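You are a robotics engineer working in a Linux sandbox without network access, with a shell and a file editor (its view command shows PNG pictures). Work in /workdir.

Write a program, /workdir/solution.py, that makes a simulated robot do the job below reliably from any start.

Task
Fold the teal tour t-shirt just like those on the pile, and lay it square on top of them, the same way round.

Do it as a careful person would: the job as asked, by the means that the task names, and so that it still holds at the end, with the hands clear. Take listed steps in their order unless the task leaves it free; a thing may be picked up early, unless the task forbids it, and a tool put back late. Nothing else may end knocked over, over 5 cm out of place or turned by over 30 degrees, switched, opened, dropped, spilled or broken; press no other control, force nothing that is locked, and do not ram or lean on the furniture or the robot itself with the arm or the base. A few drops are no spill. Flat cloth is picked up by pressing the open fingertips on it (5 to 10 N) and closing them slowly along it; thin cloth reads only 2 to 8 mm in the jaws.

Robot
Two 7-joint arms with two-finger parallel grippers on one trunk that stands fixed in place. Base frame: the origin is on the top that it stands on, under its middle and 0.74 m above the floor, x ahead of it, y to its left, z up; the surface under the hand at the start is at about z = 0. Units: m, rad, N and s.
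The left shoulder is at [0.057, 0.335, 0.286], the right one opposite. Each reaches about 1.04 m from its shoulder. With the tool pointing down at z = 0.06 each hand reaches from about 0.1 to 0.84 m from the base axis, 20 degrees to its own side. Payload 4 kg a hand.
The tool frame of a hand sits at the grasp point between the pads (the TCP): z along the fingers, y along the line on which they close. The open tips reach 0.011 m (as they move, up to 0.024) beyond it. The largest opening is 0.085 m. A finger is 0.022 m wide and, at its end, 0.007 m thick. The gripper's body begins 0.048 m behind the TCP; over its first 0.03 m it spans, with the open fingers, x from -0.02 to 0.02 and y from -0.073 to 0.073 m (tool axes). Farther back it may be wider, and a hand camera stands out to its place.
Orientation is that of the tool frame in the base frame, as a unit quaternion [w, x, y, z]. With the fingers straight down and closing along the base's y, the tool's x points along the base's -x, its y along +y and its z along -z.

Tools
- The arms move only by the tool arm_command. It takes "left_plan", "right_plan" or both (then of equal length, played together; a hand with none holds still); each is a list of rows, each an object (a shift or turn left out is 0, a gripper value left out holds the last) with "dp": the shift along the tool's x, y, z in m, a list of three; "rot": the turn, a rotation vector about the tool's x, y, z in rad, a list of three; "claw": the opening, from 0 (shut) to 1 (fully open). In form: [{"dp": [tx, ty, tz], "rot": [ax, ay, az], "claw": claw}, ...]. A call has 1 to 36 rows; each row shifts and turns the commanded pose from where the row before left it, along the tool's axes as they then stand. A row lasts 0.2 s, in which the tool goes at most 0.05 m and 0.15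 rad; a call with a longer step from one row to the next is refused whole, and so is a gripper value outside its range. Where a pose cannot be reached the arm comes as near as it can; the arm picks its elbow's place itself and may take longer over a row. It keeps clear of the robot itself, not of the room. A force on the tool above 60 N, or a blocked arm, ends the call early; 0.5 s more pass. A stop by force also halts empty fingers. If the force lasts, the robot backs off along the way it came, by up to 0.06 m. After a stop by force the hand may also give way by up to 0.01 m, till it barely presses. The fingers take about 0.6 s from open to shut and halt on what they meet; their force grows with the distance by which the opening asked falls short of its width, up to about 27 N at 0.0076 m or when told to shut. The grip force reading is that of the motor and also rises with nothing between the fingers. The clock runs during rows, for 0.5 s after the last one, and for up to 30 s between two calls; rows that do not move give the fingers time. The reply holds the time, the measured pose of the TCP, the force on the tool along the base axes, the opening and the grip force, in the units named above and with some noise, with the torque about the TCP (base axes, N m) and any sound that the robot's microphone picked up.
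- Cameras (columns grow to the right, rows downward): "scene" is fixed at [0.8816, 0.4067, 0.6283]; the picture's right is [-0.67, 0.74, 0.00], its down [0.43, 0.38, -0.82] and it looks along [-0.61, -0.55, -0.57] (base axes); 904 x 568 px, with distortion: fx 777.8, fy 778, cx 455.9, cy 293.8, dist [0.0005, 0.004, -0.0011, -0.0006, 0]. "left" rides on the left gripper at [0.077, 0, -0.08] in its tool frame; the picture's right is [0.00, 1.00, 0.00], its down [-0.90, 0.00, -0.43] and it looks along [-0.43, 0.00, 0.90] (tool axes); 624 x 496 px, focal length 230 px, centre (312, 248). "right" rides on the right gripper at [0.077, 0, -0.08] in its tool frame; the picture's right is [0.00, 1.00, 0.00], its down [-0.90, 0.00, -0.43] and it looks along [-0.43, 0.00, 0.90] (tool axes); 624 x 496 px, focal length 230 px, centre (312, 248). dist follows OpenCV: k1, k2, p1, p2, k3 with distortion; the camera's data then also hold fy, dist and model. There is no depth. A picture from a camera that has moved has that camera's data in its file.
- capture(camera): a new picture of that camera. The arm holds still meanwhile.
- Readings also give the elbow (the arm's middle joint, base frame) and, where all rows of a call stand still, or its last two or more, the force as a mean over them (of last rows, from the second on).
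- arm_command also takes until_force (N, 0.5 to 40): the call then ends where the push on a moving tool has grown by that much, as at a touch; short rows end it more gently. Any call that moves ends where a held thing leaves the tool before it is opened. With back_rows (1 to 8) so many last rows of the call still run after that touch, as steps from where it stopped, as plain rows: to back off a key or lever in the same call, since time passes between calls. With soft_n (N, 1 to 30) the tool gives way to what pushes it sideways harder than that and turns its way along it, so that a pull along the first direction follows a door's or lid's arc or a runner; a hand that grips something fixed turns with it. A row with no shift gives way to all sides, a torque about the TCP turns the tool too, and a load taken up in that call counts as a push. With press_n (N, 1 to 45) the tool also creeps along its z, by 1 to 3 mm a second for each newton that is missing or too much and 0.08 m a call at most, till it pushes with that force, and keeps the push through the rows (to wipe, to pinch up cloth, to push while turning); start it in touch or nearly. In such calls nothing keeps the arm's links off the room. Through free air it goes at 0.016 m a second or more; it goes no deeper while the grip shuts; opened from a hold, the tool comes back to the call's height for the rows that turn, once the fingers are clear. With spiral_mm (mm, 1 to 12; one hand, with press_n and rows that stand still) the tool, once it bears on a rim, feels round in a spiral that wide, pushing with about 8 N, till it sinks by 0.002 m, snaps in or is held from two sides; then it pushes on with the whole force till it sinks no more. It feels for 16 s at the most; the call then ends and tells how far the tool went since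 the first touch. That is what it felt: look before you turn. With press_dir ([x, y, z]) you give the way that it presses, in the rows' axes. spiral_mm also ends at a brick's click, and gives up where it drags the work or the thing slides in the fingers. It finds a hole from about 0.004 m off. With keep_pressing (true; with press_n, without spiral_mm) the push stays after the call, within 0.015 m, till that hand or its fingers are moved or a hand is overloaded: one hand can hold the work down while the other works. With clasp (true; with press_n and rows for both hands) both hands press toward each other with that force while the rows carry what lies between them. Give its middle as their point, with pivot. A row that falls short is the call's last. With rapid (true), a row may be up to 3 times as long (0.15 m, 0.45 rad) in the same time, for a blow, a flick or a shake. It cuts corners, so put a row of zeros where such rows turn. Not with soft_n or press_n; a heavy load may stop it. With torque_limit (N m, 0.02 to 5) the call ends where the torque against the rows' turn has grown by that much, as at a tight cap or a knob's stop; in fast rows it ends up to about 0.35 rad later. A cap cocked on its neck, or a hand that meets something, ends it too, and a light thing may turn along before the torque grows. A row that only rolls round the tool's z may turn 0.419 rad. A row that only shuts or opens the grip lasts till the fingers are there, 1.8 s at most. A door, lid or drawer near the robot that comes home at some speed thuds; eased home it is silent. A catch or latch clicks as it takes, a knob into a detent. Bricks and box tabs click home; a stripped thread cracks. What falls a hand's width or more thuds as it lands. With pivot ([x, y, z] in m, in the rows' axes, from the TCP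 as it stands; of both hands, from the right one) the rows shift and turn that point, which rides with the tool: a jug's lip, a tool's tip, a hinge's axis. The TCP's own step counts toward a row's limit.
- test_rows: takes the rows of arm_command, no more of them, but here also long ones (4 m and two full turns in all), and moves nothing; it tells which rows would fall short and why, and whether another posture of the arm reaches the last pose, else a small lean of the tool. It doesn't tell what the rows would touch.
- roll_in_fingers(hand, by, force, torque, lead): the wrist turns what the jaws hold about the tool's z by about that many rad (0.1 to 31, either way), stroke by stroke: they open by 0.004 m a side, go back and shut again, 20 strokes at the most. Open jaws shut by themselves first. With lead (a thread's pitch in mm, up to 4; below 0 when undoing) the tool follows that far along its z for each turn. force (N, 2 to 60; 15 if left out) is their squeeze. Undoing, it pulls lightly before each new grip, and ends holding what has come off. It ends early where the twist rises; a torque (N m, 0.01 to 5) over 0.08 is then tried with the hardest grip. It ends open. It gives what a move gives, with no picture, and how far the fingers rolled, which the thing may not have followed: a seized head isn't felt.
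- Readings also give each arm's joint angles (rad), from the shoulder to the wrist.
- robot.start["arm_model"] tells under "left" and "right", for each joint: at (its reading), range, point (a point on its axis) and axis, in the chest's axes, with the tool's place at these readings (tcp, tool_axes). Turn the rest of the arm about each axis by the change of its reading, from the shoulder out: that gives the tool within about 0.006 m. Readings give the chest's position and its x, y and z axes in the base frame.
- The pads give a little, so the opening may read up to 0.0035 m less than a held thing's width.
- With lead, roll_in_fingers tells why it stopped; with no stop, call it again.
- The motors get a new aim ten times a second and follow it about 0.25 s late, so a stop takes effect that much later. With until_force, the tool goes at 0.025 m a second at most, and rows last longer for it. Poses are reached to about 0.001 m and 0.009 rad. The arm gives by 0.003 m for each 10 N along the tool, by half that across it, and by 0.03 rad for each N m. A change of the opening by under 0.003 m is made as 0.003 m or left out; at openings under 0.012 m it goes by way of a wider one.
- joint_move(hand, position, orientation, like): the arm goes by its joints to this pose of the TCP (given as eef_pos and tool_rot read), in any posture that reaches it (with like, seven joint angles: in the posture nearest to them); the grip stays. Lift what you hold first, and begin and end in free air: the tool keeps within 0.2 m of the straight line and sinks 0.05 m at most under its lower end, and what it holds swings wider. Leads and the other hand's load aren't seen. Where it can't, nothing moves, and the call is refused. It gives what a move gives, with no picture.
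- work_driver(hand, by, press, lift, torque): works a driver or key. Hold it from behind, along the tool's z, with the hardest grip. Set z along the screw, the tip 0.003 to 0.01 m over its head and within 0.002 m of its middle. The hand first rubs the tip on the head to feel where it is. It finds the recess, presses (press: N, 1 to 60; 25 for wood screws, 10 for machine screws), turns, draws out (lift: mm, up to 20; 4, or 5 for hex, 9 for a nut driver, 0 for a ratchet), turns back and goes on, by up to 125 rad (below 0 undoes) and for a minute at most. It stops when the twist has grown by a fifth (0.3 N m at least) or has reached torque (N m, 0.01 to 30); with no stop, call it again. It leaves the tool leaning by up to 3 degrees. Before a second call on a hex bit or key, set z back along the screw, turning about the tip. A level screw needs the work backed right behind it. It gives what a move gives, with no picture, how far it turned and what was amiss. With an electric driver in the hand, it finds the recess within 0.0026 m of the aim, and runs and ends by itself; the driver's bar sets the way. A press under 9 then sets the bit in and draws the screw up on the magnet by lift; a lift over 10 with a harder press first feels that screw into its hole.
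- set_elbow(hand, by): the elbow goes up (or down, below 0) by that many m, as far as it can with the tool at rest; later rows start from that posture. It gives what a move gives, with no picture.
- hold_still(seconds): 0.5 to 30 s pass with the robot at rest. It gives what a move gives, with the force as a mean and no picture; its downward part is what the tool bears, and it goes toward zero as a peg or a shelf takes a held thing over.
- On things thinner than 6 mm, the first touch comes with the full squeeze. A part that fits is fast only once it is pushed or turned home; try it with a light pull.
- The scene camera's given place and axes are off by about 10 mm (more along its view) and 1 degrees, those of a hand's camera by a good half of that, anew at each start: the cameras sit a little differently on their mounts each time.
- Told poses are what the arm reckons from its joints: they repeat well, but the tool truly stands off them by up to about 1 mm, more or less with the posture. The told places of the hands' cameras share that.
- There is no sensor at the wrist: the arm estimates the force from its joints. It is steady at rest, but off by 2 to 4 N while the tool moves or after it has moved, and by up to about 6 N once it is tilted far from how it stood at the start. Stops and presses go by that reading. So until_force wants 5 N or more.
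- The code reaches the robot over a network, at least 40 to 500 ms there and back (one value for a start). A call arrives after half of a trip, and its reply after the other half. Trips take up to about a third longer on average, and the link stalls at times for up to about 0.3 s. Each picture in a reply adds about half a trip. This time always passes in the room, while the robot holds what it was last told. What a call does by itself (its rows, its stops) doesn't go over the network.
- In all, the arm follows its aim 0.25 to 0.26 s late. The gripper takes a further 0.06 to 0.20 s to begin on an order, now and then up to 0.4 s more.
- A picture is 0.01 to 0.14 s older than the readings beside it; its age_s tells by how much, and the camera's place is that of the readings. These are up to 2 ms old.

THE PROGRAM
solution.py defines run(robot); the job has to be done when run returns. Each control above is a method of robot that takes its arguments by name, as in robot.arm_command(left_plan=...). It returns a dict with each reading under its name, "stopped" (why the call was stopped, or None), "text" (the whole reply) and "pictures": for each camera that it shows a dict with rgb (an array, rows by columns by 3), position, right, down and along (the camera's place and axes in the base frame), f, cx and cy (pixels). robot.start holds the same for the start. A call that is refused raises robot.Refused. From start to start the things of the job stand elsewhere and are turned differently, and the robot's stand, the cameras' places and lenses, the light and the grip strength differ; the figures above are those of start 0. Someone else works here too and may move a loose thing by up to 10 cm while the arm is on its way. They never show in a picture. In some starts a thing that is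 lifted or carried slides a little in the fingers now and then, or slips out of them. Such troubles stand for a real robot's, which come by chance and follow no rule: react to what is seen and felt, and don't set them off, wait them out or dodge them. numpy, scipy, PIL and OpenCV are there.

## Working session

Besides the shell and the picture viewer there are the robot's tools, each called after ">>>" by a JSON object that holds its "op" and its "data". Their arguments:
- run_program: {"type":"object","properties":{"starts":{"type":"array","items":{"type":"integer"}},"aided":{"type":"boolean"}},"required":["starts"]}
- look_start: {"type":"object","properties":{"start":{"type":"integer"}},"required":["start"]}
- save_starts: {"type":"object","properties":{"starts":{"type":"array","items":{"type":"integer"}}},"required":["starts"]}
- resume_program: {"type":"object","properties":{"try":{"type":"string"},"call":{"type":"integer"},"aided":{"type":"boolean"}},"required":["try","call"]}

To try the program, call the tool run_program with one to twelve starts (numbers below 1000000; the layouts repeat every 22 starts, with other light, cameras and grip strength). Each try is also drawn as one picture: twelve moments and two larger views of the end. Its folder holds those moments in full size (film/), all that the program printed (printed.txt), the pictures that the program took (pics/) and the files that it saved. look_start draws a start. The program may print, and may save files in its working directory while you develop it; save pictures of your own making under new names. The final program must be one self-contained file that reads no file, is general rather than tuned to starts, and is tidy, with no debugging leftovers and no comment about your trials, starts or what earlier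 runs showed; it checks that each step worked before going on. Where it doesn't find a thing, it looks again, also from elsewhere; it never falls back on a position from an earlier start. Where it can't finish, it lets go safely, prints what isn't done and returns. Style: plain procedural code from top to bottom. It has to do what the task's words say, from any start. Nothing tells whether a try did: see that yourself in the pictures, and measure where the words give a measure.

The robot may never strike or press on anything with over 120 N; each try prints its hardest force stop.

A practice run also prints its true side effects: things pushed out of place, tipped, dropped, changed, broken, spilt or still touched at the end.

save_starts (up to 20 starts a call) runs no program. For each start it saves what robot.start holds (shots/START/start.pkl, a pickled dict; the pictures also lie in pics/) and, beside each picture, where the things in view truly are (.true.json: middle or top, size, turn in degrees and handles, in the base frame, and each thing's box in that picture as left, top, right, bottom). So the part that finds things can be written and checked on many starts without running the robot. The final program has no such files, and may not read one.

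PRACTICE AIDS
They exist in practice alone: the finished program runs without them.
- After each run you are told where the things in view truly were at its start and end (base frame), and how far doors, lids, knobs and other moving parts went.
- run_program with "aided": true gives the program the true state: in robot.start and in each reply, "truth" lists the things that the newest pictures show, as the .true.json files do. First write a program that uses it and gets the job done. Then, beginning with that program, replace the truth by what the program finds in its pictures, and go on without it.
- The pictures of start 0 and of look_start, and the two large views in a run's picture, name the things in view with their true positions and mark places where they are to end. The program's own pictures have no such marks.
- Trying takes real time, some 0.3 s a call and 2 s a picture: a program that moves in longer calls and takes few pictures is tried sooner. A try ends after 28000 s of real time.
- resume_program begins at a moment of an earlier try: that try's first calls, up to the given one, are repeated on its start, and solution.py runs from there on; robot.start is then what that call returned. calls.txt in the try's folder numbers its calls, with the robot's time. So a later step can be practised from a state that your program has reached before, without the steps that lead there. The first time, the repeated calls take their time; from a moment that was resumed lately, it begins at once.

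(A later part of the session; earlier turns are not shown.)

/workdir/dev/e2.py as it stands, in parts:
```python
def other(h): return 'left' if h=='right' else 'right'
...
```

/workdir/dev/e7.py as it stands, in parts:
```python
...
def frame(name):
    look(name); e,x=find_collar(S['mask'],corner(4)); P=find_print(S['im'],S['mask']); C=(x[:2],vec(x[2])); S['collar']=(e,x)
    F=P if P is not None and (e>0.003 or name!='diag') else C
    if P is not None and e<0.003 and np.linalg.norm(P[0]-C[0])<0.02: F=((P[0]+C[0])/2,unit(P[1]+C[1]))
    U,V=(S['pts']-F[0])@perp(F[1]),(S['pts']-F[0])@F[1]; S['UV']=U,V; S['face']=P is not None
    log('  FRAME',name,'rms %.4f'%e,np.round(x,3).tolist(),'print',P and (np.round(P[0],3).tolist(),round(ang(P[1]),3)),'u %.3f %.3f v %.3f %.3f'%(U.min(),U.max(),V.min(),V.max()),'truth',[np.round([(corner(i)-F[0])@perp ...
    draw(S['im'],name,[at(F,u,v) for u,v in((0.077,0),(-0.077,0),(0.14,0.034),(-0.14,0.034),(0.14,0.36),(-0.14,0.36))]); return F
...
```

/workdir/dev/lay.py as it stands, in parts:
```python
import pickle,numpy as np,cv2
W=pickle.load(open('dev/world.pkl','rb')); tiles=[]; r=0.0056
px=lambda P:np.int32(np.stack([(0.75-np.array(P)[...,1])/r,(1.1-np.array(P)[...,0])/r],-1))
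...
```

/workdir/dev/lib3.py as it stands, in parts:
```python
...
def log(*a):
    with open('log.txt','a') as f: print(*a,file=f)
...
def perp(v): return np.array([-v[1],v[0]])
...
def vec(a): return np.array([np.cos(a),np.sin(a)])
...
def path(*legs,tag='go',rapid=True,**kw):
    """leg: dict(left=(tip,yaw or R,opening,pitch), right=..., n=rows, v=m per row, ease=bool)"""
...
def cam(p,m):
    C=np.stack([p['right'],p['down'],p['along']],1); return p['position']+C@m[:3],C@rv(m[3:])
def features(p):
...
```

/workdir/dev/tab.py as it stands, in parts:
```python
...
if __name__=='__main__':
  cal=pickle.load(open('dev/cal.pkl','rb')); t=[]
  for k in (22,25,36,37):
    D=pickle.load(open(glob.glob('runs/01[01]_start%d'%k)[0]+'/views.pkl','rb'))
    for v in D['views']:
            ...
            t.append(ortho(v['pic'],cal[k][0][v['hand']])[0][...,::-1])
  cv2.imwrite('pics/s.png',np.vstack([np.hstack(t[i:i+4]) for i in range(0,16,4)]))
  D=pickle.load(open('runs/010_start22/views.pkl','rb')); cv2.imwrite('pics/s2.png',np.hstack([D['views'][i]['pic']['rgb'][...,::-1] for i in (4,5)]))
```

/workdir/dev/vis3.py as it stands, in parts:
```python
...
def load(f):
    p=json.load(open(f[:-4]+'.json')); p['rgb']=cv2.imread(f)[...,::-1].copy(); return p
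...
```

```bash
cd /workdir; cat dev/tab.py; cat > dev/m2.py <<'E'
import sys,glob,pickle; sys.path.insert(0,'dev')
from lib3 import *
cal=pickle.load(open('dev/cal.pkl','rb')); W=pickle.load(open('dev/world.pkl','rb')); T=[]
for k in (25,28,31,24,36,41):
    D=pickle.load(open(glob.glob('runs/01[01]_start%d'%k)[0]+'/views.pkl','rb')); p=W[k-22]['pile']; a=np.radians(p['yaw']-90); d=vec(a); l=perp(d); c=np.array(p['centre'][:2])
    print([(v['name'],v['hand'],np.round(v['pic']['position'],2).tolist()) for v in D['views']]) if k==25 else 0
    vs=sorted([v for v in D['views'] if v['hand']=='right'],key=lambda v:np.linalg.norm(v['pic']['position'][:2]-c))[:2]
    for v in vs:
        o,C=cam(v['pic'],cal[k][1]['right']); A,B=np.meshgrid(np.arange(0.23,-0.23,-0.001),np.arange(0.19,-0.19,-0.001),indexing='ij'); P=c+A[...,None]*d+B[...,None]*l
        q=(np.dstack([P,A*0+0.057])-o)@C; pp=v['pic']; im=cv2.remap(pp['rgb'],(pp['cx']-0.5+pp['f']*q[...,0]/q[...,2]).astype('f4'),(pp['cy']-0.5+pp['f']*q[...,1]/q[...,2]).astype('f4'),cv2.INTER_CUBIC)
        cv2.rectangle(im,(190-143,230-186),(190+143,230+186),(255,0,0),1); cv2.putText(im,'%d %.2f %.2f %.2f'%(k,(o[:2]-c)@d,(o[:2]-c)@l,o[2]),(3,14),0,0.5,(255,255,0),1); T.append(im[...,::-1])
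cv2.imwrite('pics/s.png',np.vstack([np.hstack(T[i:i+4]) for i in (0,4,8)]))
E
python3 dev/m2.py
```

```text
import sys; sys.path.insert(0,'dev')
from cal import *
RES=0.005
GX,GY=np.meshgrid(np.arange(1.25,-0.95,-RES),np.arange(1.1,-1.3,-RES),indexing='ij')
def ortho(p,m,z=0,GX=GX,GY=GY):
    o,C=cam(p,m); d=(np.stack([GX,GY,GX*0+z],-1)-o)@C; w=np.maximum(d[...,2],1e-3)
    u=np.clip(p['cx']-OFF+p['f']*d[...,0]/w,-9,2000).astype(np.float32); v=np.clip(p['cy']-OFF+p['f']*d[...,1]/w,-9,2000).astype(np.float32)
    return cv2.remap(p['rgb'],u,v,cv2.INTER_LINEAR),u,v
if __name__=='__main__':
  cal=pickle.load(open('dev/cal.pkl','rb')); t=[]
  for k in (22,25,36,37):
    D=pickle.load(open(glob.glob('runs/01[01]_start%d'%k)[0]+'/views.pkl','rb'))
    for v in D['views']:
        if v['name'] in('look','high'):
            t.append(ortho(v['pic'],cal[k][0][v['hand']])[0][...,::-1])
  cv2.imwrite('pics/s.png',np.vstack([np.hstack(t[i:i+4]) for i in range(0,16,4)]))
  D=pickle.load(open('runs/010_start22/views.pkl','rb')); cv2.imwrite('pics/s2.png',np.hstack([D['views'][i]['pic']['rgb'][...,::-1] for i in (4,5)]))
[('start', 'left', [0.32, 0.23, 0.45]), ('start', 'right', [0.36, -0.15, 0.38]), ('side', 'left', [0.42, 0.07, 0.5]), ('side', 'right', [0.42, -0.17, 0.5]), ('look', 'left', [0.48, 0.16, 0.64]), ('look', 'right', [0.48, -0.25, 0.64]), ('shut', 'left', [0.48, 0.16, 0.64]), ('shut', 'right', [0.48, -0.25, 0.64]), ('out', 'left', [0.43, 0.43, 0.71]), ('out', 'right', [0.62, -0.46, 0.71]), ('low', 'left', [0.53, 0.14, 0.4]), ('low', 'right', [0.53, -0.33, 0.4]), ('high', 'left', [0.34, 0.24, 0.72]), ('high', 'right', [0.34, -0.24, 0.72]), ('wide', 'left', [0.29, 0.74, 0.64]), ('wide', 'right', [0.29, -0.74, 0.64])]
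```

View /workdir/pics/s.png

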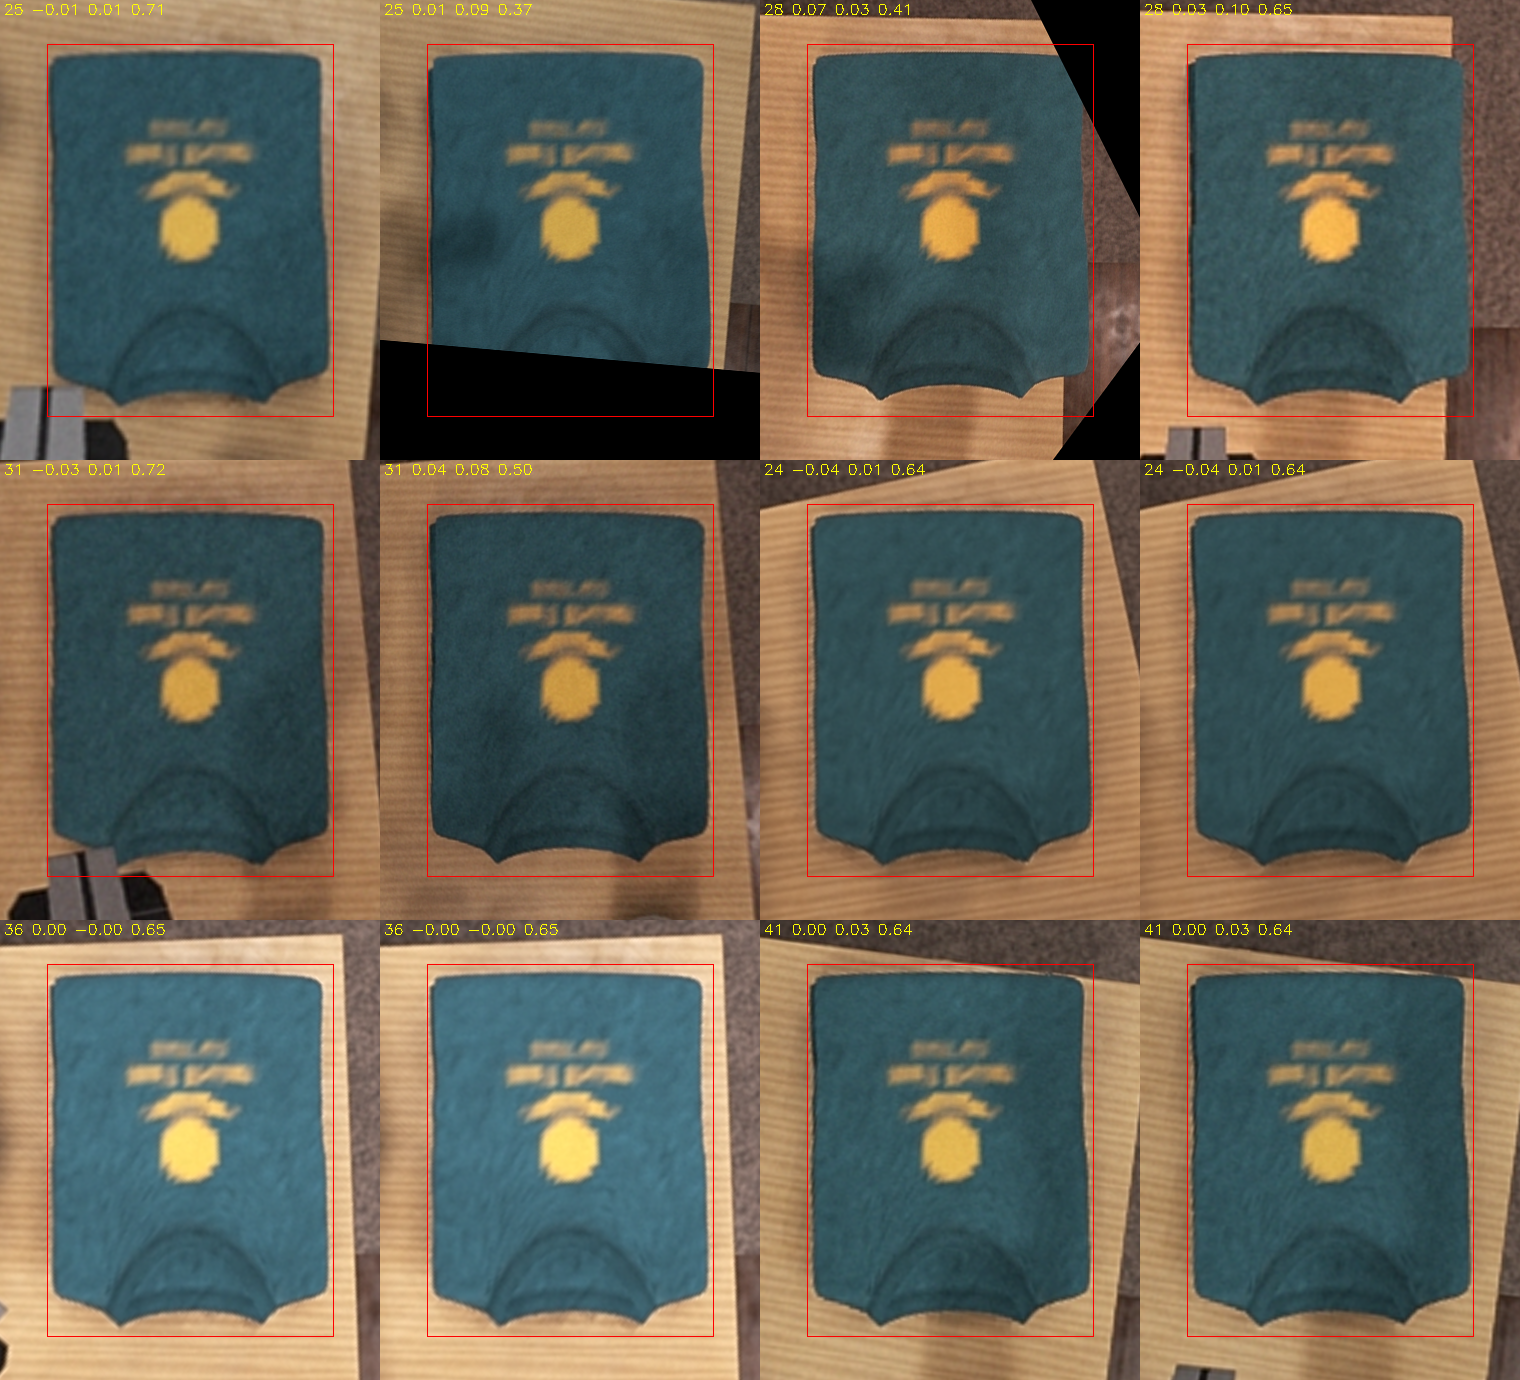

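```bash
mkdir -p /workdir/src; cd /workdir; cat > src/a_base.py <<'E'
"""Fold a crumpled t-shirt and lay it on the pile of folded ones.

1. Survey: calibrate the hand cameras, find the table's edges and the pile.
2. Spread: hang the shirt from a corner, take the end that hangs lowest with the
   other hand and lay it down between both, until the collar lies open.
3. Halve: lift it by the shoulders and lay it down with the hem folded under.
4. Stack: lift it along one side's fold line and lay it on the pile so that both
   sides fold under.

Places on the shirt are (u, v): u across from the middle, v down from the collar.
A frame is (middle of the collar, direction from the collar to the hem).
"""
import itertools

import cv2
import numpy as np
from scipy import ndimage as ndi
from scipy.optimize import least_squares
from scipy.spatial.transform import Rotation

HANDS = ("left", "right")
SIDE = {"left": 1, "right": -1}
OTHER = {"left": "right", "right": "left"}
BASE = {"left": np.array([0.06, 0.33]), "right": np.array([0.06, -0.33])}
MAST = np.zeros(2)
SHOULDER_Z, UPPER_ARM, FOREARM, HAND = 0.286, 0.4208, 0.3143, 0.334
TIP = 0.024                     # from the TCP to the ends of the shut fingers
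JAW = 0.085

SHIRT_LENGTH = 0.665
COLLAR_U = 0.077
SHOULDER_SLOPE = 0.47
SUN_V = 0.172                   # middle of the round print
HOLD_U, HOLD_V = 0.2, 0.08      # where the shoulders are held
LOOP = 0.04                     # cloth used up by the bend of a fold

RES = 0.0025
CORNER = np.array([-0.2, -1.0])
GRID = np.stack(np.meshgrid(np.arange(-0.2, 1.1, RES), np.arange(-1.0, 0.75, RES), indexing="ij"), -1)

S = {}                          # the robot, its last reply and what has been found


class Mishap(Exception):
    """A step did not work; the shirt has to be put down and looked at again."""


# ---------------------------------------------------------------- geometry

def turn(v):
    return Rotation.from_rotvec(v).as_matrix()


def norm(v):
    return np.linalg.norm(v, axis=-1)


def unit(v):
    return v / np.maximum(norm(v), 1e-9)[..., None]


def perp(v):
    return np.stack([-v[..., 1], v[..., 0]], -1)


def dot(a, b):
    return (a * b).sum(-1)


def angle(v):
    return np.arctan2(v[..., 1], v[..., 0])


def heading(a):
    return np.stack([np.cos(a), np.sin(a)], -1)


def wrap(a, period=2 * np.pi):
    return (a + period / 2) % period - period / 2


def eased(n):
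    u = np.arange(1, n + 1) / n
    return u - np.sin(2 * np.pi * u) / (2 * np.pi)


def place(frame, u, v):
    return frame[0] + u * perp(frame[1]) + v * frame[1]


def within(frame, p):
    return dot(p - frame[0], perp(frame[1])), dot(p - frame[0], frame[1])


def off_segment(a, b, p):
    t = np.clip(dot(p - a, b - a) / np.maximum(dot(b - a, b - a), 1e-9), 0, 1)
    return norm(a + t[..., None] * (b - a) - p)


E
cat > src/d_plan.py <<'E'
# ---------------------------------------------------------------- where there is room

def on_table(p):
    normals, offsets = S["table"]
    return (offsets - p @ normals.T).min(-1)


def off_pile(p):
    u, v = within(S["pile"], p)
    q = np.stack([abs(u) - S["width"] / 2, abs(v - S["length"] / 2) - S["length"] / 2], -1)
    return norm(np.maximum(q, 0)) + np.minimum(q.max(-1), 0)


def off_robot(p):
    return np.min([norm(p - c) for c in (MAST, *BASE.values())], 0) - 0.05


def room(p):
    return np.minimum(np.minimum(on_table(p), off_pile(p)), off_robot(p))


def reach(hand, p, near=0.17, far=0.71):
    """Margin by which a hand can work at p."""
    base, r = BASE[hand], norm(p - BASE[hand])
    return np.min([r - near, far - r, norm(p - MAST) - 0.14, off_segment(base, p, MAST) - 0.11,
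                   off_segment(base, p, BASE[OTHER[hand]]) - 0.17], 0)


def apart(left, right):
    """Margin by which the two arms stay clear of each other."""
    a, b = BASE["left"], BASE["right"]
    crossed = ((dot(perp(left - a), right - a) * dot(perp(left - a), b - a) < 0)
               & (dot(perp(right - b), left - b) * dot(perp(right - b), a - b) < 0))
    return np.minimum(off_segment(a, left, right), off_segment(b, right, left)) - 0.15 - crossed


def both(left, right, near=0.17, far=0.71):
    return np.min([reach("left", left, near, far), reach("right", right, near, far), apart(left, right)], 0)


def best_site(margins_of):
    """The frame whose margins (a list of arrays, in metres) are best, and about the least of them."""
    def score(x):
        margins = np.array(margins_of((x[:, :2], heading(x[:, 2]))))
        return -0.012 * np.log(np.exp(np.minimum(-margins / 0.012, 200)).sum(0))

    def lattice(*axes):
        return np.stack(np.meshgrid(*axes), -1).reshape(-1, 3)

    x = lattice(np.arange(0.0, 0.85, 0.035), np.arange(-0.65, 0.65, 0.035), np.radians(np.arange(0, 360, 10)))
    x = x[on_table(x[:, :2]) > -0.1]
    steps = np.linspace(-1, 1, 7)
    x = (x[score(x).argsort()[-5:], None] + lattice(0.025 * steps, 0.025 * steps, 0.12 * steps)).reshape(-1, 3)
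    s = score(x)
    return (x[s.argmax(), :2], heading(x[s.argmax(), 2])), s.max()


def hang_site(hand):
    """Where the low end of a shirt hung from this hand is laid, and the way the hand then goes."""
    def margins(f):
        ends = [place(f, u, v) for u, v in ((0, 0), (0.08, 0.08), (-0.08, 0.08), (0, 0.16))]
        pairs = [{hand: place(f, 0, 0.44), OTHER[hand]: p} for p in ends]
        return ([room(p) - 0.05 for p in ends] + [reach(OTHER[hand], p) for p in ends]
                + [apart(p["left"], p["right"]) - 0.05 for p in pairs]
                + [reach(hand, f[0], 0.33, 0.82), reach(hand, place(f, 0, 0.2), 0.26, 0.9),
                   reach(hand, place(f, 0, 0.44), 0.22, 0.9), on_table(place(f, 0, 0.3)) - 0.06,
                   on_table(place(f, 0, 0.44)) - 0.02, off_robot(place(f, 0, 0.33)) - 0.1])
    return best_site(margins)


def spread_site(sleeve_hand):
    """Where a shirt held by a sleeve and the opposite hem corner is laid: the frame has its
    origin between the hands and points to the side where the cloth lies."""
    found = []
    for side in (1, -1):
        def margins(f):
            def at(x, y):       # x from the sleeve hand towards the other one
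                return place(f, side * SIDE[sleeve_hand] * (0.365 - x), y)

            def pair(y):
                return place(f, side * 0.365, y), place(f, -side * 0.365, y)

            def hold(a, b):
                return np.maximum(both(a, b), both(b, a))

            edge = ((0.03, 0.2), (0.08, 0.33), (0.2, 0.42), (0.35, 0.44), (0.02, 0.03))
            return ([room(at(*p)) - 0.02 for p in edge]
                    + [hold(at(0.05, 0.19), at(0.34, 0.42)), hold(at(0.03, 0.03), at(0.22, 0.31)),
                       both(*pair(0), far=0.95), both(*pair(0.15), far=0.95), both(*pair(0.42), 0.17, 0.95) + 0.03,
                       on_table(at(0.3, 0)), on_table(at(0.55, 0)) + 0.03, on_table(at(0.73, 0)) + 0.1,
                       on_table(at(0.54, 0.42)) + 0.06, off_robot(at(0.54, 0.42)) + 0.06,
                       off_robot(at(0.45, 0.3)), off_robot(at(0.55, 0.12)), off_pile(at(0.3, 0.2)) + 0.03,
                       0.12 + 0.15 * np.minimum(off_pile(at(0.6, 0.2)), 0.1)])
        found.append((*best_site(margins), side))
    return max(found, key=lambda site: site[1])


def halve_site(side):
    """Where the shirt is folded in half, if the left hand holds the shoulder at u = side * HOLD_U."""
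    half, length = S["width"] / 2, S["length"]

    def margins(f):
        def pair(v):
            return place(f, side * HOLD_U, v), place(f, -side * HOLD_U, v)

        foot, neck = place(f, half, length - 0.02), place(f, half, 0.12)
        flaps = [place(f, u, v) for u in (0.23, -0.23) for v in (0.08, 0.22, length)]
        return ([both(foot, neck), room(foot) - 0.04, room(neck) - 0.04,
                 both(*pair(HOLD_V), 0.2, 0.9), both(*pair(length + 0.04), 0.18, 0.95)]
                + [room(place(f, u, v)) for u in (half, 0, -half) for v in (0.02, 0.18, length)]
                + [np.min([on_table(p) + 0.08, off_pile(p) + 0.06, off_robot(p) + 0.01], 0) for p in flaps])
    return best_site(margins)


E
cat > dev/plan_t.py <<'E'
import pickle,time,sys
exec(open('src/a_base.py').read()+open('src/d_plan.py').read())
W=pickle.load(open('dev/world.pkl','rb')); r=0.005
px=lambda P:np.int32(np.stack([(0.72-np.array(P)[...,1])/r,(1.0-np.array(P)[...,0])/r],-1))
def world(w):
    a=np.radians(w['pile']['yaw']-90); d=heading(a); S.update(table=(w['N'],w['d']),pile=(np.array(w['pile']['centre'][:2])-0.175*d,d),width=0.274,length=0.351)
def base(i):
    gx,gy=np.meshgrid(1.0-np.arange(240)*r,0.72-np.arange(310)*r,indexing='ij'); P=np.stack([gx,gy],-1); im=np.zeros((240,310,3),np.uint8); im[on_table(P)>0]=(90,150,190); im[off_pile(P)<0]=(90,80,30); im[off_robot(P)<0]=255
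    cv2.putText(im,'%d'%i,(3,16),0,0.6,(0,255,255),1); return im
if __name__=='__main__':
  T=[];T2=[]
  for i,w in W.items():
    world(w); t=time.time(); im=base(i); im2=base(i); out=[]
    for h,col in(('left',(0,0,255)),('right',(255,0,0))):
        f,m=hang_site(h); cv2.arrowedLine(im,tuple(map(int,px(f[0]))),tuple(map(int,px(place(f,0,0.44)))),col,1,tipLength=0.05); out.append('hang %s %.3f'%(h[0],m))
        f,m,side=spread_site(h); Q=[place(f,side*SIDE[h]*(0.365-x),y) for x,y in((0,0),(0.03,0.2),(0.08,0.33),(0.14,0.36),(0.2,0.42),(0.35,0.44),(0.54,0.44),(0.54,0.3),(0.48,0.27),(0.73,0))]; cv2.polylines(im2,[px(Q)],True,col,1); out.append('spread %s %.3f'%(h[0],m))
    for s,col in((1,(0,160,0)),(-1,(255,0,255))):
        f,m=halve_site(s); cv2.polylines(im,[px([place(f,u,v) for u,v in((0,0.02),(0.077,0),(0.23,0.08),(0.23,0.35),(-0.23,0.35),(-0.23,0.08),(-0.077,0))])],True,col,1); out.append('half %+d %.3f %d'%(s,m,np.degrees(angle(f[1]))))
    print(i,*out,'t %.1f'%(time.time()-t),sep=' | '); T.append(im); T2.append(im2)
  for t,n in((T,'s'),(T2,'s2')):
    t+=[im*0]*3; cv2.imwrite('pics/%s.png'%n,np.vstack([np.hstack(t[i:i+5]) for i in range(0,25,5)]))
E
python3 dev/plan_t.py
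```

```text
0 | hang l 0.075 | spread l 0.057 | hang r 0.080 | spread r 0.048 | half +1 0.047 59 | half -1 0.041 133 | t 1.3
1 | hang l 0.077 | spread l 0.056 | hang r 0.080 | spread r 0.048 | half +1 0.050 59 | half -1 0.044 132 | t 1.3
2 | hang l 0.015 | spread l 0.048 | hang r 0.065 | spread r 0.048 | half +1 0.001 34 | half -1 0.015 97 | t 1.1
3 | hang l 0.059 | spread l 0.040 | hang r 0.078 | spread r 0.098 | half +1 0.030 77 | half -1 0.021 170 | t 1.2
4 | hang l 0.080 | spread l 0.081 | hang r 0.080 | spread r 0.048 | half +1 0.059 67 | half -1 0.051 130 | t 1.3
5 | hang l 0.048 | spread l 0.060 | hang r 0.040 | spread r 0.038 | half +1 0.005 44 | half -1 0.015 97 | t 1.0
6 | hang l 0.078 | spread l 0.046 | hang r 0.080 | spread r 0.110 | half +1 0.049 70 | half -1 0.029 160 | t 1.3
7 | hang l 0.075 | spread l 0.060 | hang r 0.079 | spread r 0.047 | half +1 0.051 56 | half -1 0.044 115 | t 1.2
8 | hang l 0.034 | spread l 0.048 | hang r 0.069 | spread r 0.048 | half +1 0.002 34 | half -1 0.015 97 | t 1.1
9 | hang l 0.065 | spread l 0.040 | hang r 0.078 | spread r 0.098 | half +1 0.032 70 | half -1 0.021 170 | t 1.2
10 | hang l 0.068 | spread l 0.046 | hang r 0.079 | spread r 0.047 | half +1 0.037 57 | half -1 0.023 134 | t 1.3
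11 | hang l 0.059 | spread l 0.035 | hang r 0.062 | spread r 0.062 | half +1 0.003 15 | half -1 0.014 97 | t 1.2
12 | hang l 0.074 | spread l 0.045 | hang r 0.080 | spread r 0.109 | half +1 0.048 72 | half -1 0.029 160 | t 1.3
13 | hang l 0.059 | spread l 0.051 | hang r 0.076 | spread r 0.048 | half +1 0.025 45 | half -1 0.015 97 | t 1.2
14 | hang l -0.001 | spread l 0.048 | hang r 0.048 | spread r 0.048 | half +1 -0.002 90 | half -1 0.015 97 | t 1.1
15 | hang l 0.064 | spread l 0.089 | hang r 0.040 | spread r 0.035 | half +1 0.028 15 | half -1 0.015 97 | t 1.1
16 | hang l 0.068 | spread l 0.047 | hang r 0.079 | spread r 0.047 | half +1 0.036 50 | half -1 0.021 130 | t 1.3
17 | hang l 0.070 | spread l 0.066 | hang r 0.070 | spread r 0.043 | half +1 0.042 43 | half -1 0.028 127 | t 1.2
18 | hang l 0.078 | spread l 0.066 | hang r 0.080 | spread r 0.048 | half +1 0.052 62 | half -1 0.043 134 | t 1.4
19 | hang l 0.073 | spread l 0.046 | hang r 0.080 | spread r 0.109 | half +1 0.047 72 | half -1 0.029 160 | t 1.4
20 | hang l 0.075 | spread l 0.094 | hang r 0.070 | spread r 0.043 | half +1 0.051 43 | half -1 0.040 114 | t 1.2
21 | hang l 0.080 | spread l 0.118 | hang r 0.080 | spread r 0.066 | half +1 0.060 67 | half -1 0.059 112 | t 1.3
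```

View /workdir/pics/s.png

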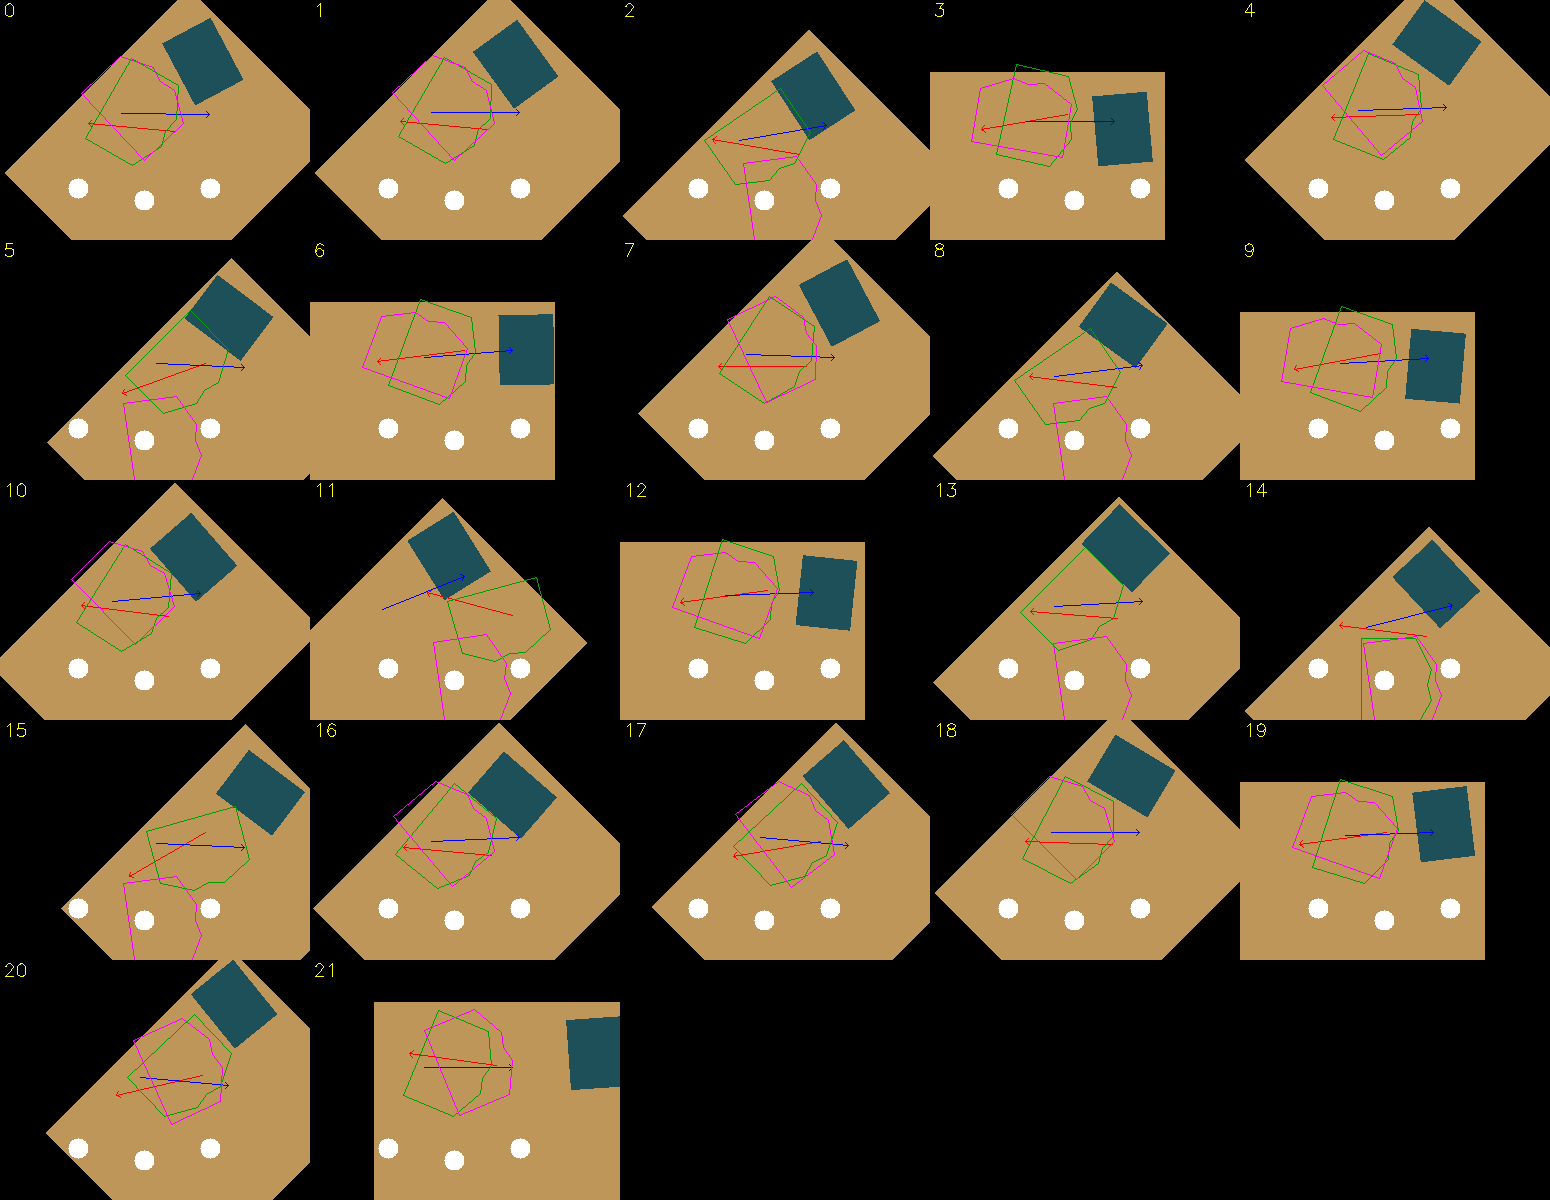

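View /workdir/pics/s2.png

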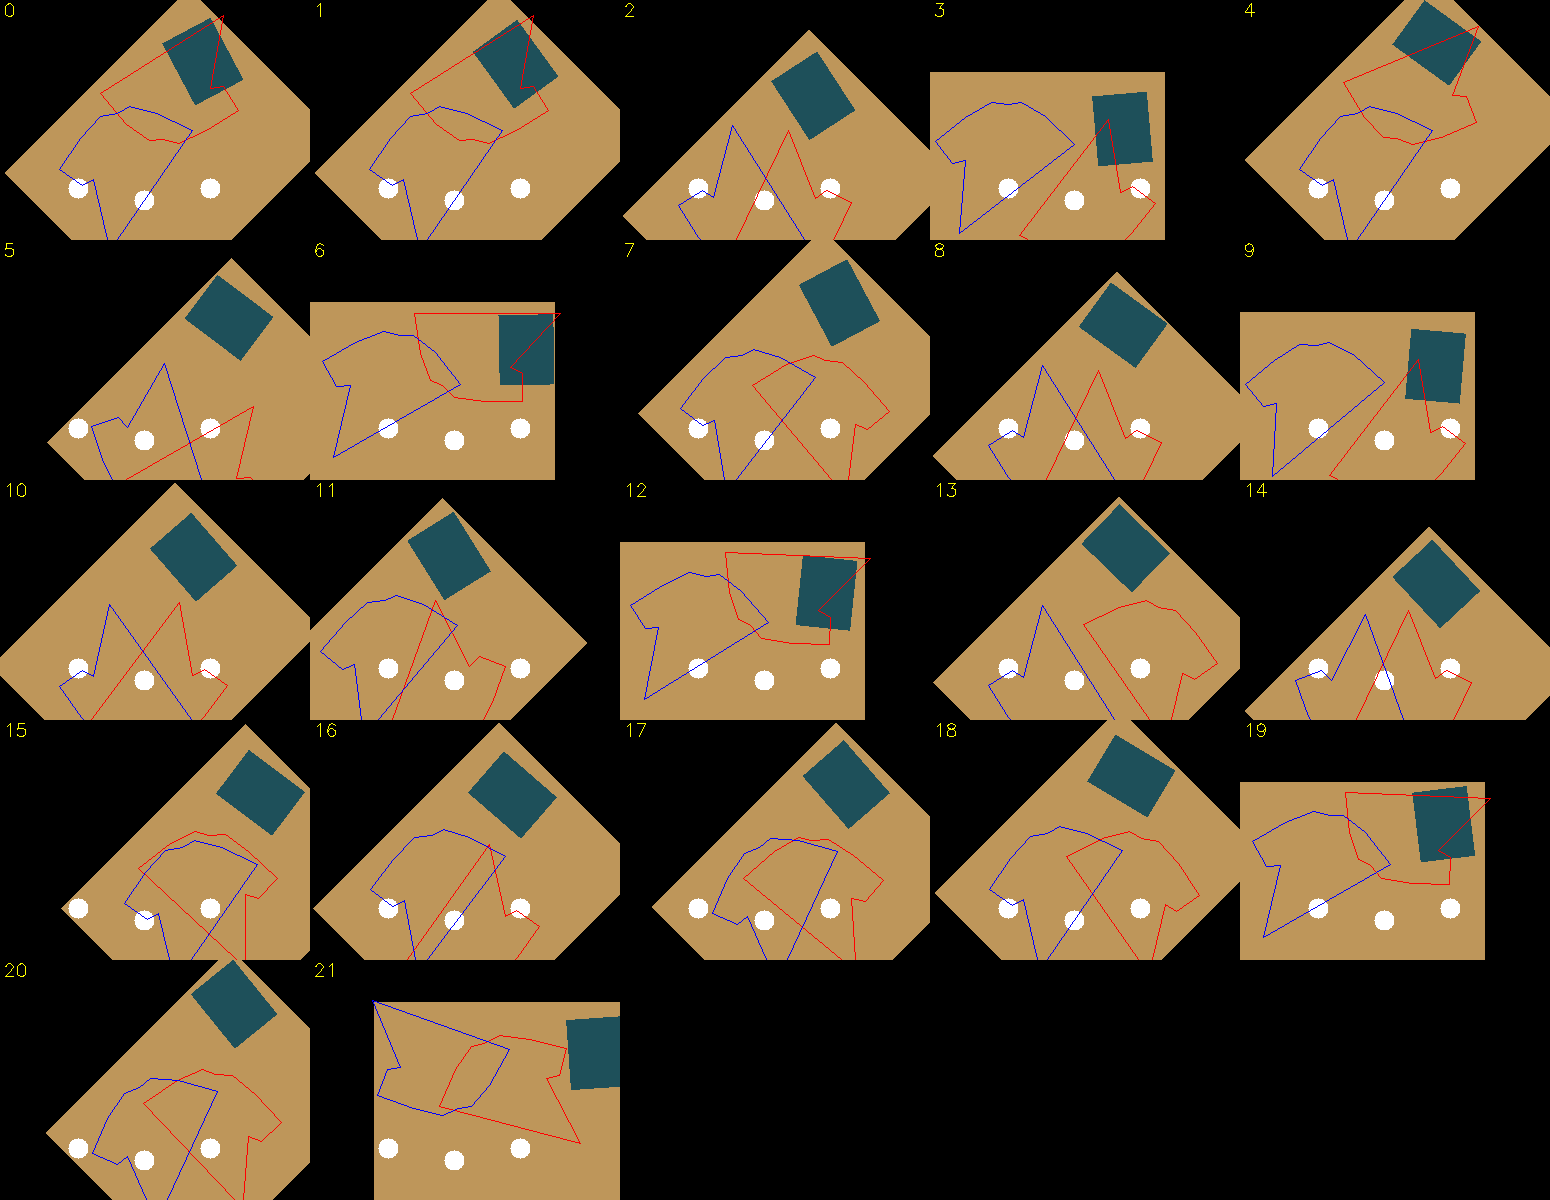

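```bash
cd /workdir; python3 - <<'E'
s=open('src/d_plan.py').read()
s=s.replace("""    return np.min([norm(p - c) for c in (MAST, *BASE.values())], 0) - 0.05
""","""    posts = np.min([norm(p - c) for c in (MAST, *BASE.values())], 0) - 0.05
    return np.minimum(posts, p[..., 0] + 0.02)
""")
s=s.replace("return np.min([r - near, far - r, norm(p - MAST) - 0.14,","return np.min([r - near, far - r, p[..., 0] - 0.02, norm(p - MAST) - 0.14,")
open('src/d_plan.py','w').write(s)
E
python3 dev/plan_t.py
```

```text
0 | hang l 0.075 | spread l 0.057 | hang r 0.080 | spread r 0.020 | half +1 0.047 59 | half -1 0.041 133 | t 1.3
1 | hang l 0.077 | spread l 0.056 | hang r 0.080 | spread r 0.020 | half +1 0.050 59 | half -1 0.044 132 | t 1.3
2 | hang l 0.015 | spread l -0.006 | hang r 0.065 | spread r -0.022 | half +1 0.001 34 | half -1 -0.031 127 | t 1.2
3 | hang l 0.059 | spread l 0.010 | hang r 0.078 | spread r 0.037 | half +1 0.030 77 | half -1 0.021 170 | t 1.2
4 | hang l 0.080 | spread l 0.081 | hang r 0.080 | spread r 0.032 | half +1 0.059 67 | half -1 0.051 130 | t 1.3
5 | hang l 0.048 | spread l 0.006 | hang r 0.040 | spread r -0.017 | half +1 0.005 44 | half -1 0.003 132 | t 1.0
6 | hang l 0.078 | spread l 0.046 | hang r 0.080 | spread r 0.069 | half +1 0.049 70 | half -1 0.029 160 | t 1.3
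7 | hang l 0.075 | spread l 0.057 | hang r 0.079 | spread r 0.005 | half +1 0.051 56 | half -1 0.044 115 | t 1.2
8 | hang l 0.034 | spread l -0.004 | hang r 0.069 | spread r -0.025 | half +1 0.002 34 | half -1 -0.011 156 | t 1.1
9 | hang l 0.065 | spread l 0.015 | hang r 0.078 | spread r 0.037 | half +1 0.032 70 | half -1 0.021 170 | t 1.2
10 | hang l 0.068 | spread l 0.045 | hang r 0.079 | spread r 0.020 | half +1 0.037 57 | half -1 0.023 134 | t 1.3
11 | hang l 0.059 | spread l 0.023 | hang r 0.062 | spread r 0.032 | half +1 0.003 15 | half -1 0.000 180 | t 1.2
12 | hang l 0.074 | spread l 0.045 | hang r 0.080 | spread r 0.064 | half +1 0.048 72 | half -1 0.029 160 | t 1.3
13 | hang l 0.059 | spread l 0.020 | hang r 0.076 | spread r -0.008 | half +1 0.025 45 | half -1 0.005 154 | t 1.2
14 | hang l -0.001 | spread l -0.031 | hang r 0.048 | spread r -0.033 | half +1 -0.020 25 | half -1 -0.038 70 | t 0.9
15 | hang l 0.064 | spread l 0.022 | hang r 0.040 | spread r -0.012 | half +1 0.028 15 | half -1 0.009 112 | t 1.0
16 | hang l 0.068 | spread l 0.031 | hang r 0.079 | spread r 0.005 | half +1 0.036 50 | half -1 0.021 130 | t 1.2
17 | hang l 0.070 | spread l 0.035 | hang r 0.070 | spread r -0.011 | half +1 0.042 43 | half -1 0.028 127 | t 1.1
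18 | hang l 0.078 | spread l 0.057 | hang r 0.080 | spread r 0.020 | half +1 0.052 62 | half -1 0.043 134 | t 1.3
19 | hang l 0.073 | spread l 0.046 | hang r 0.080 | spread r 0.067 | half +1 0.047 72 | half -1 0.029 160 | t 1.3
20 | hang l 0.075 | spread l 0.064 | hang r 0.070 | spread r -0.008 | half +1 0.051 43 | half -1 0.040 114 | t 1.1
21 | hang l 0.080 | spread l 0.112 | hang r 0.080 | spread r 0.066 | half +1 0.060 67 | half -1 0.059 112 | t 1.3
```

View /workdir/pics/s2.png

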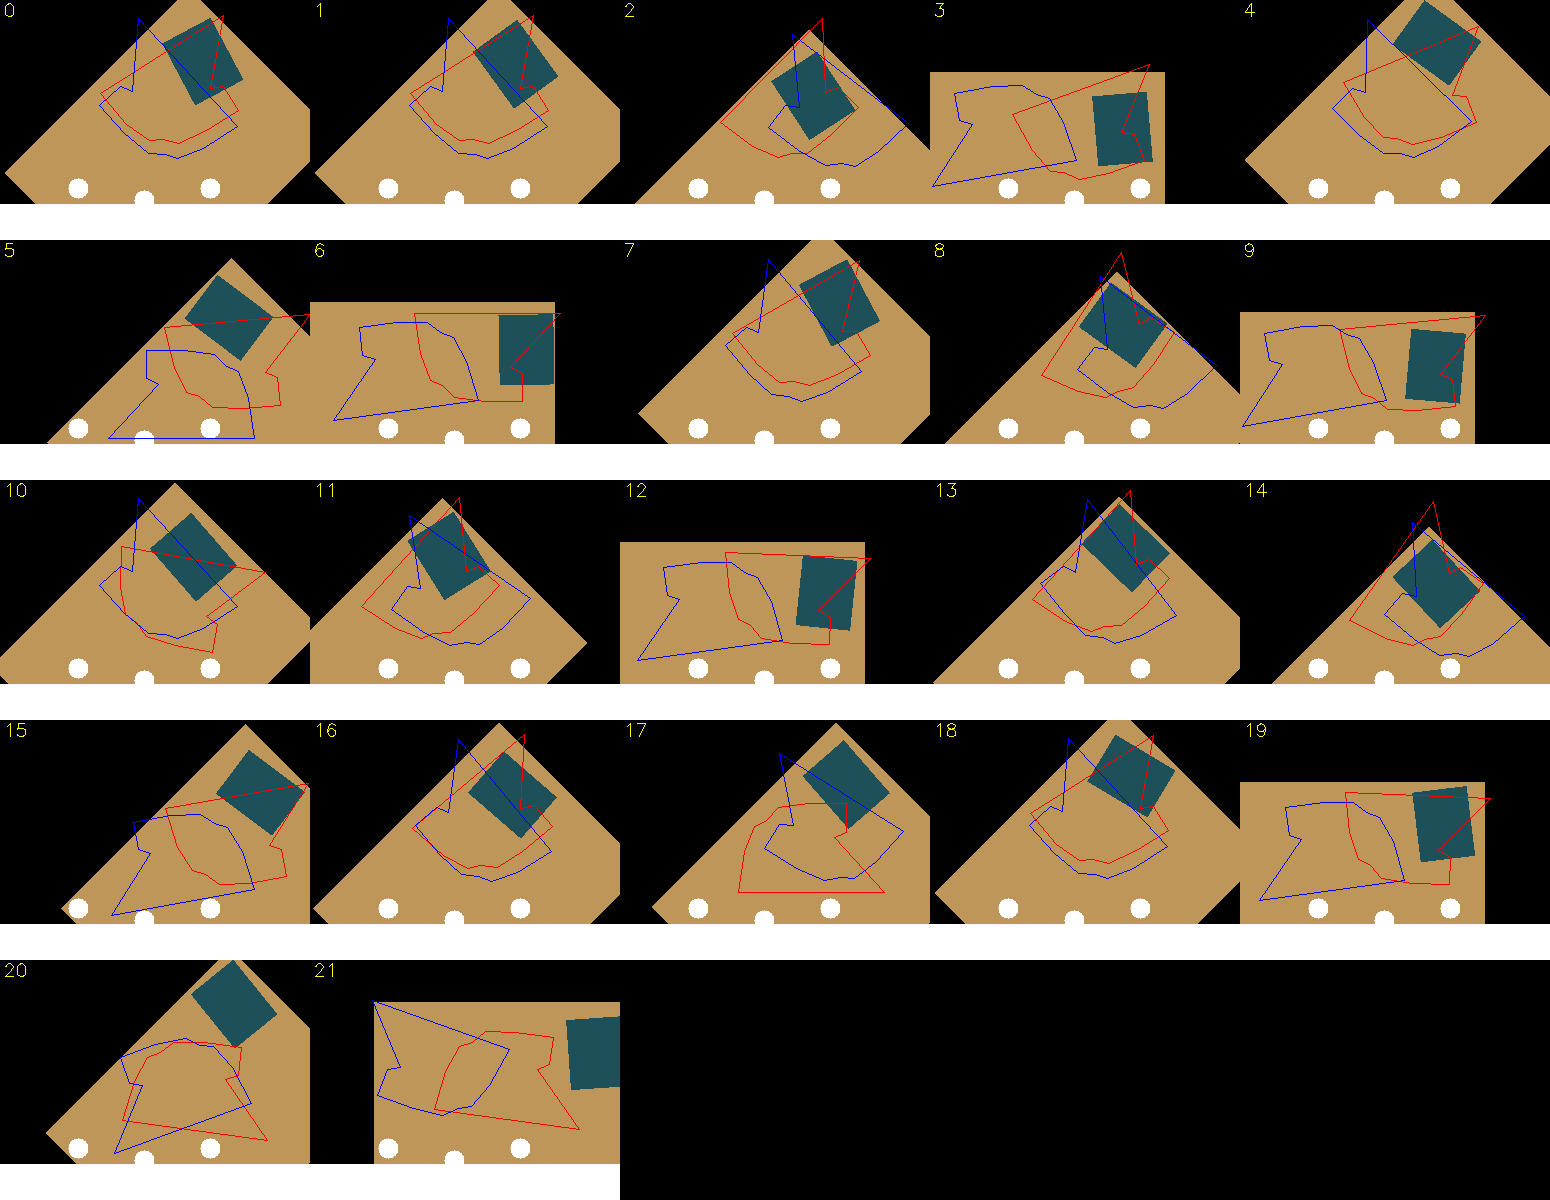

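```bash
cd /workdir; cat > dev/m3.py <<'E'
import sys,glob,json,cv2,numpy as np,os
T=[]
for k in (43,153,109,197,219,241):
    d='runs/014_start%d/pics/'%k; sc=sorted(glob.glob(d+'*_scene.png'))[1]; n=int(os.path.basename(sc)[:3])
    for f in (d+'%03d_left.png'%(n-2),d+'%03d_right.png'%(n-1)): T.append(cv2.resize(cv2.imread(f),(390,310)))
cv2.imwrite('pics/s.png',np.vstack([np.hstack(T[i:i+4]) for i in (0,4,8)]))
E
python3 dev/m3.py
```

```text
(no output)
```

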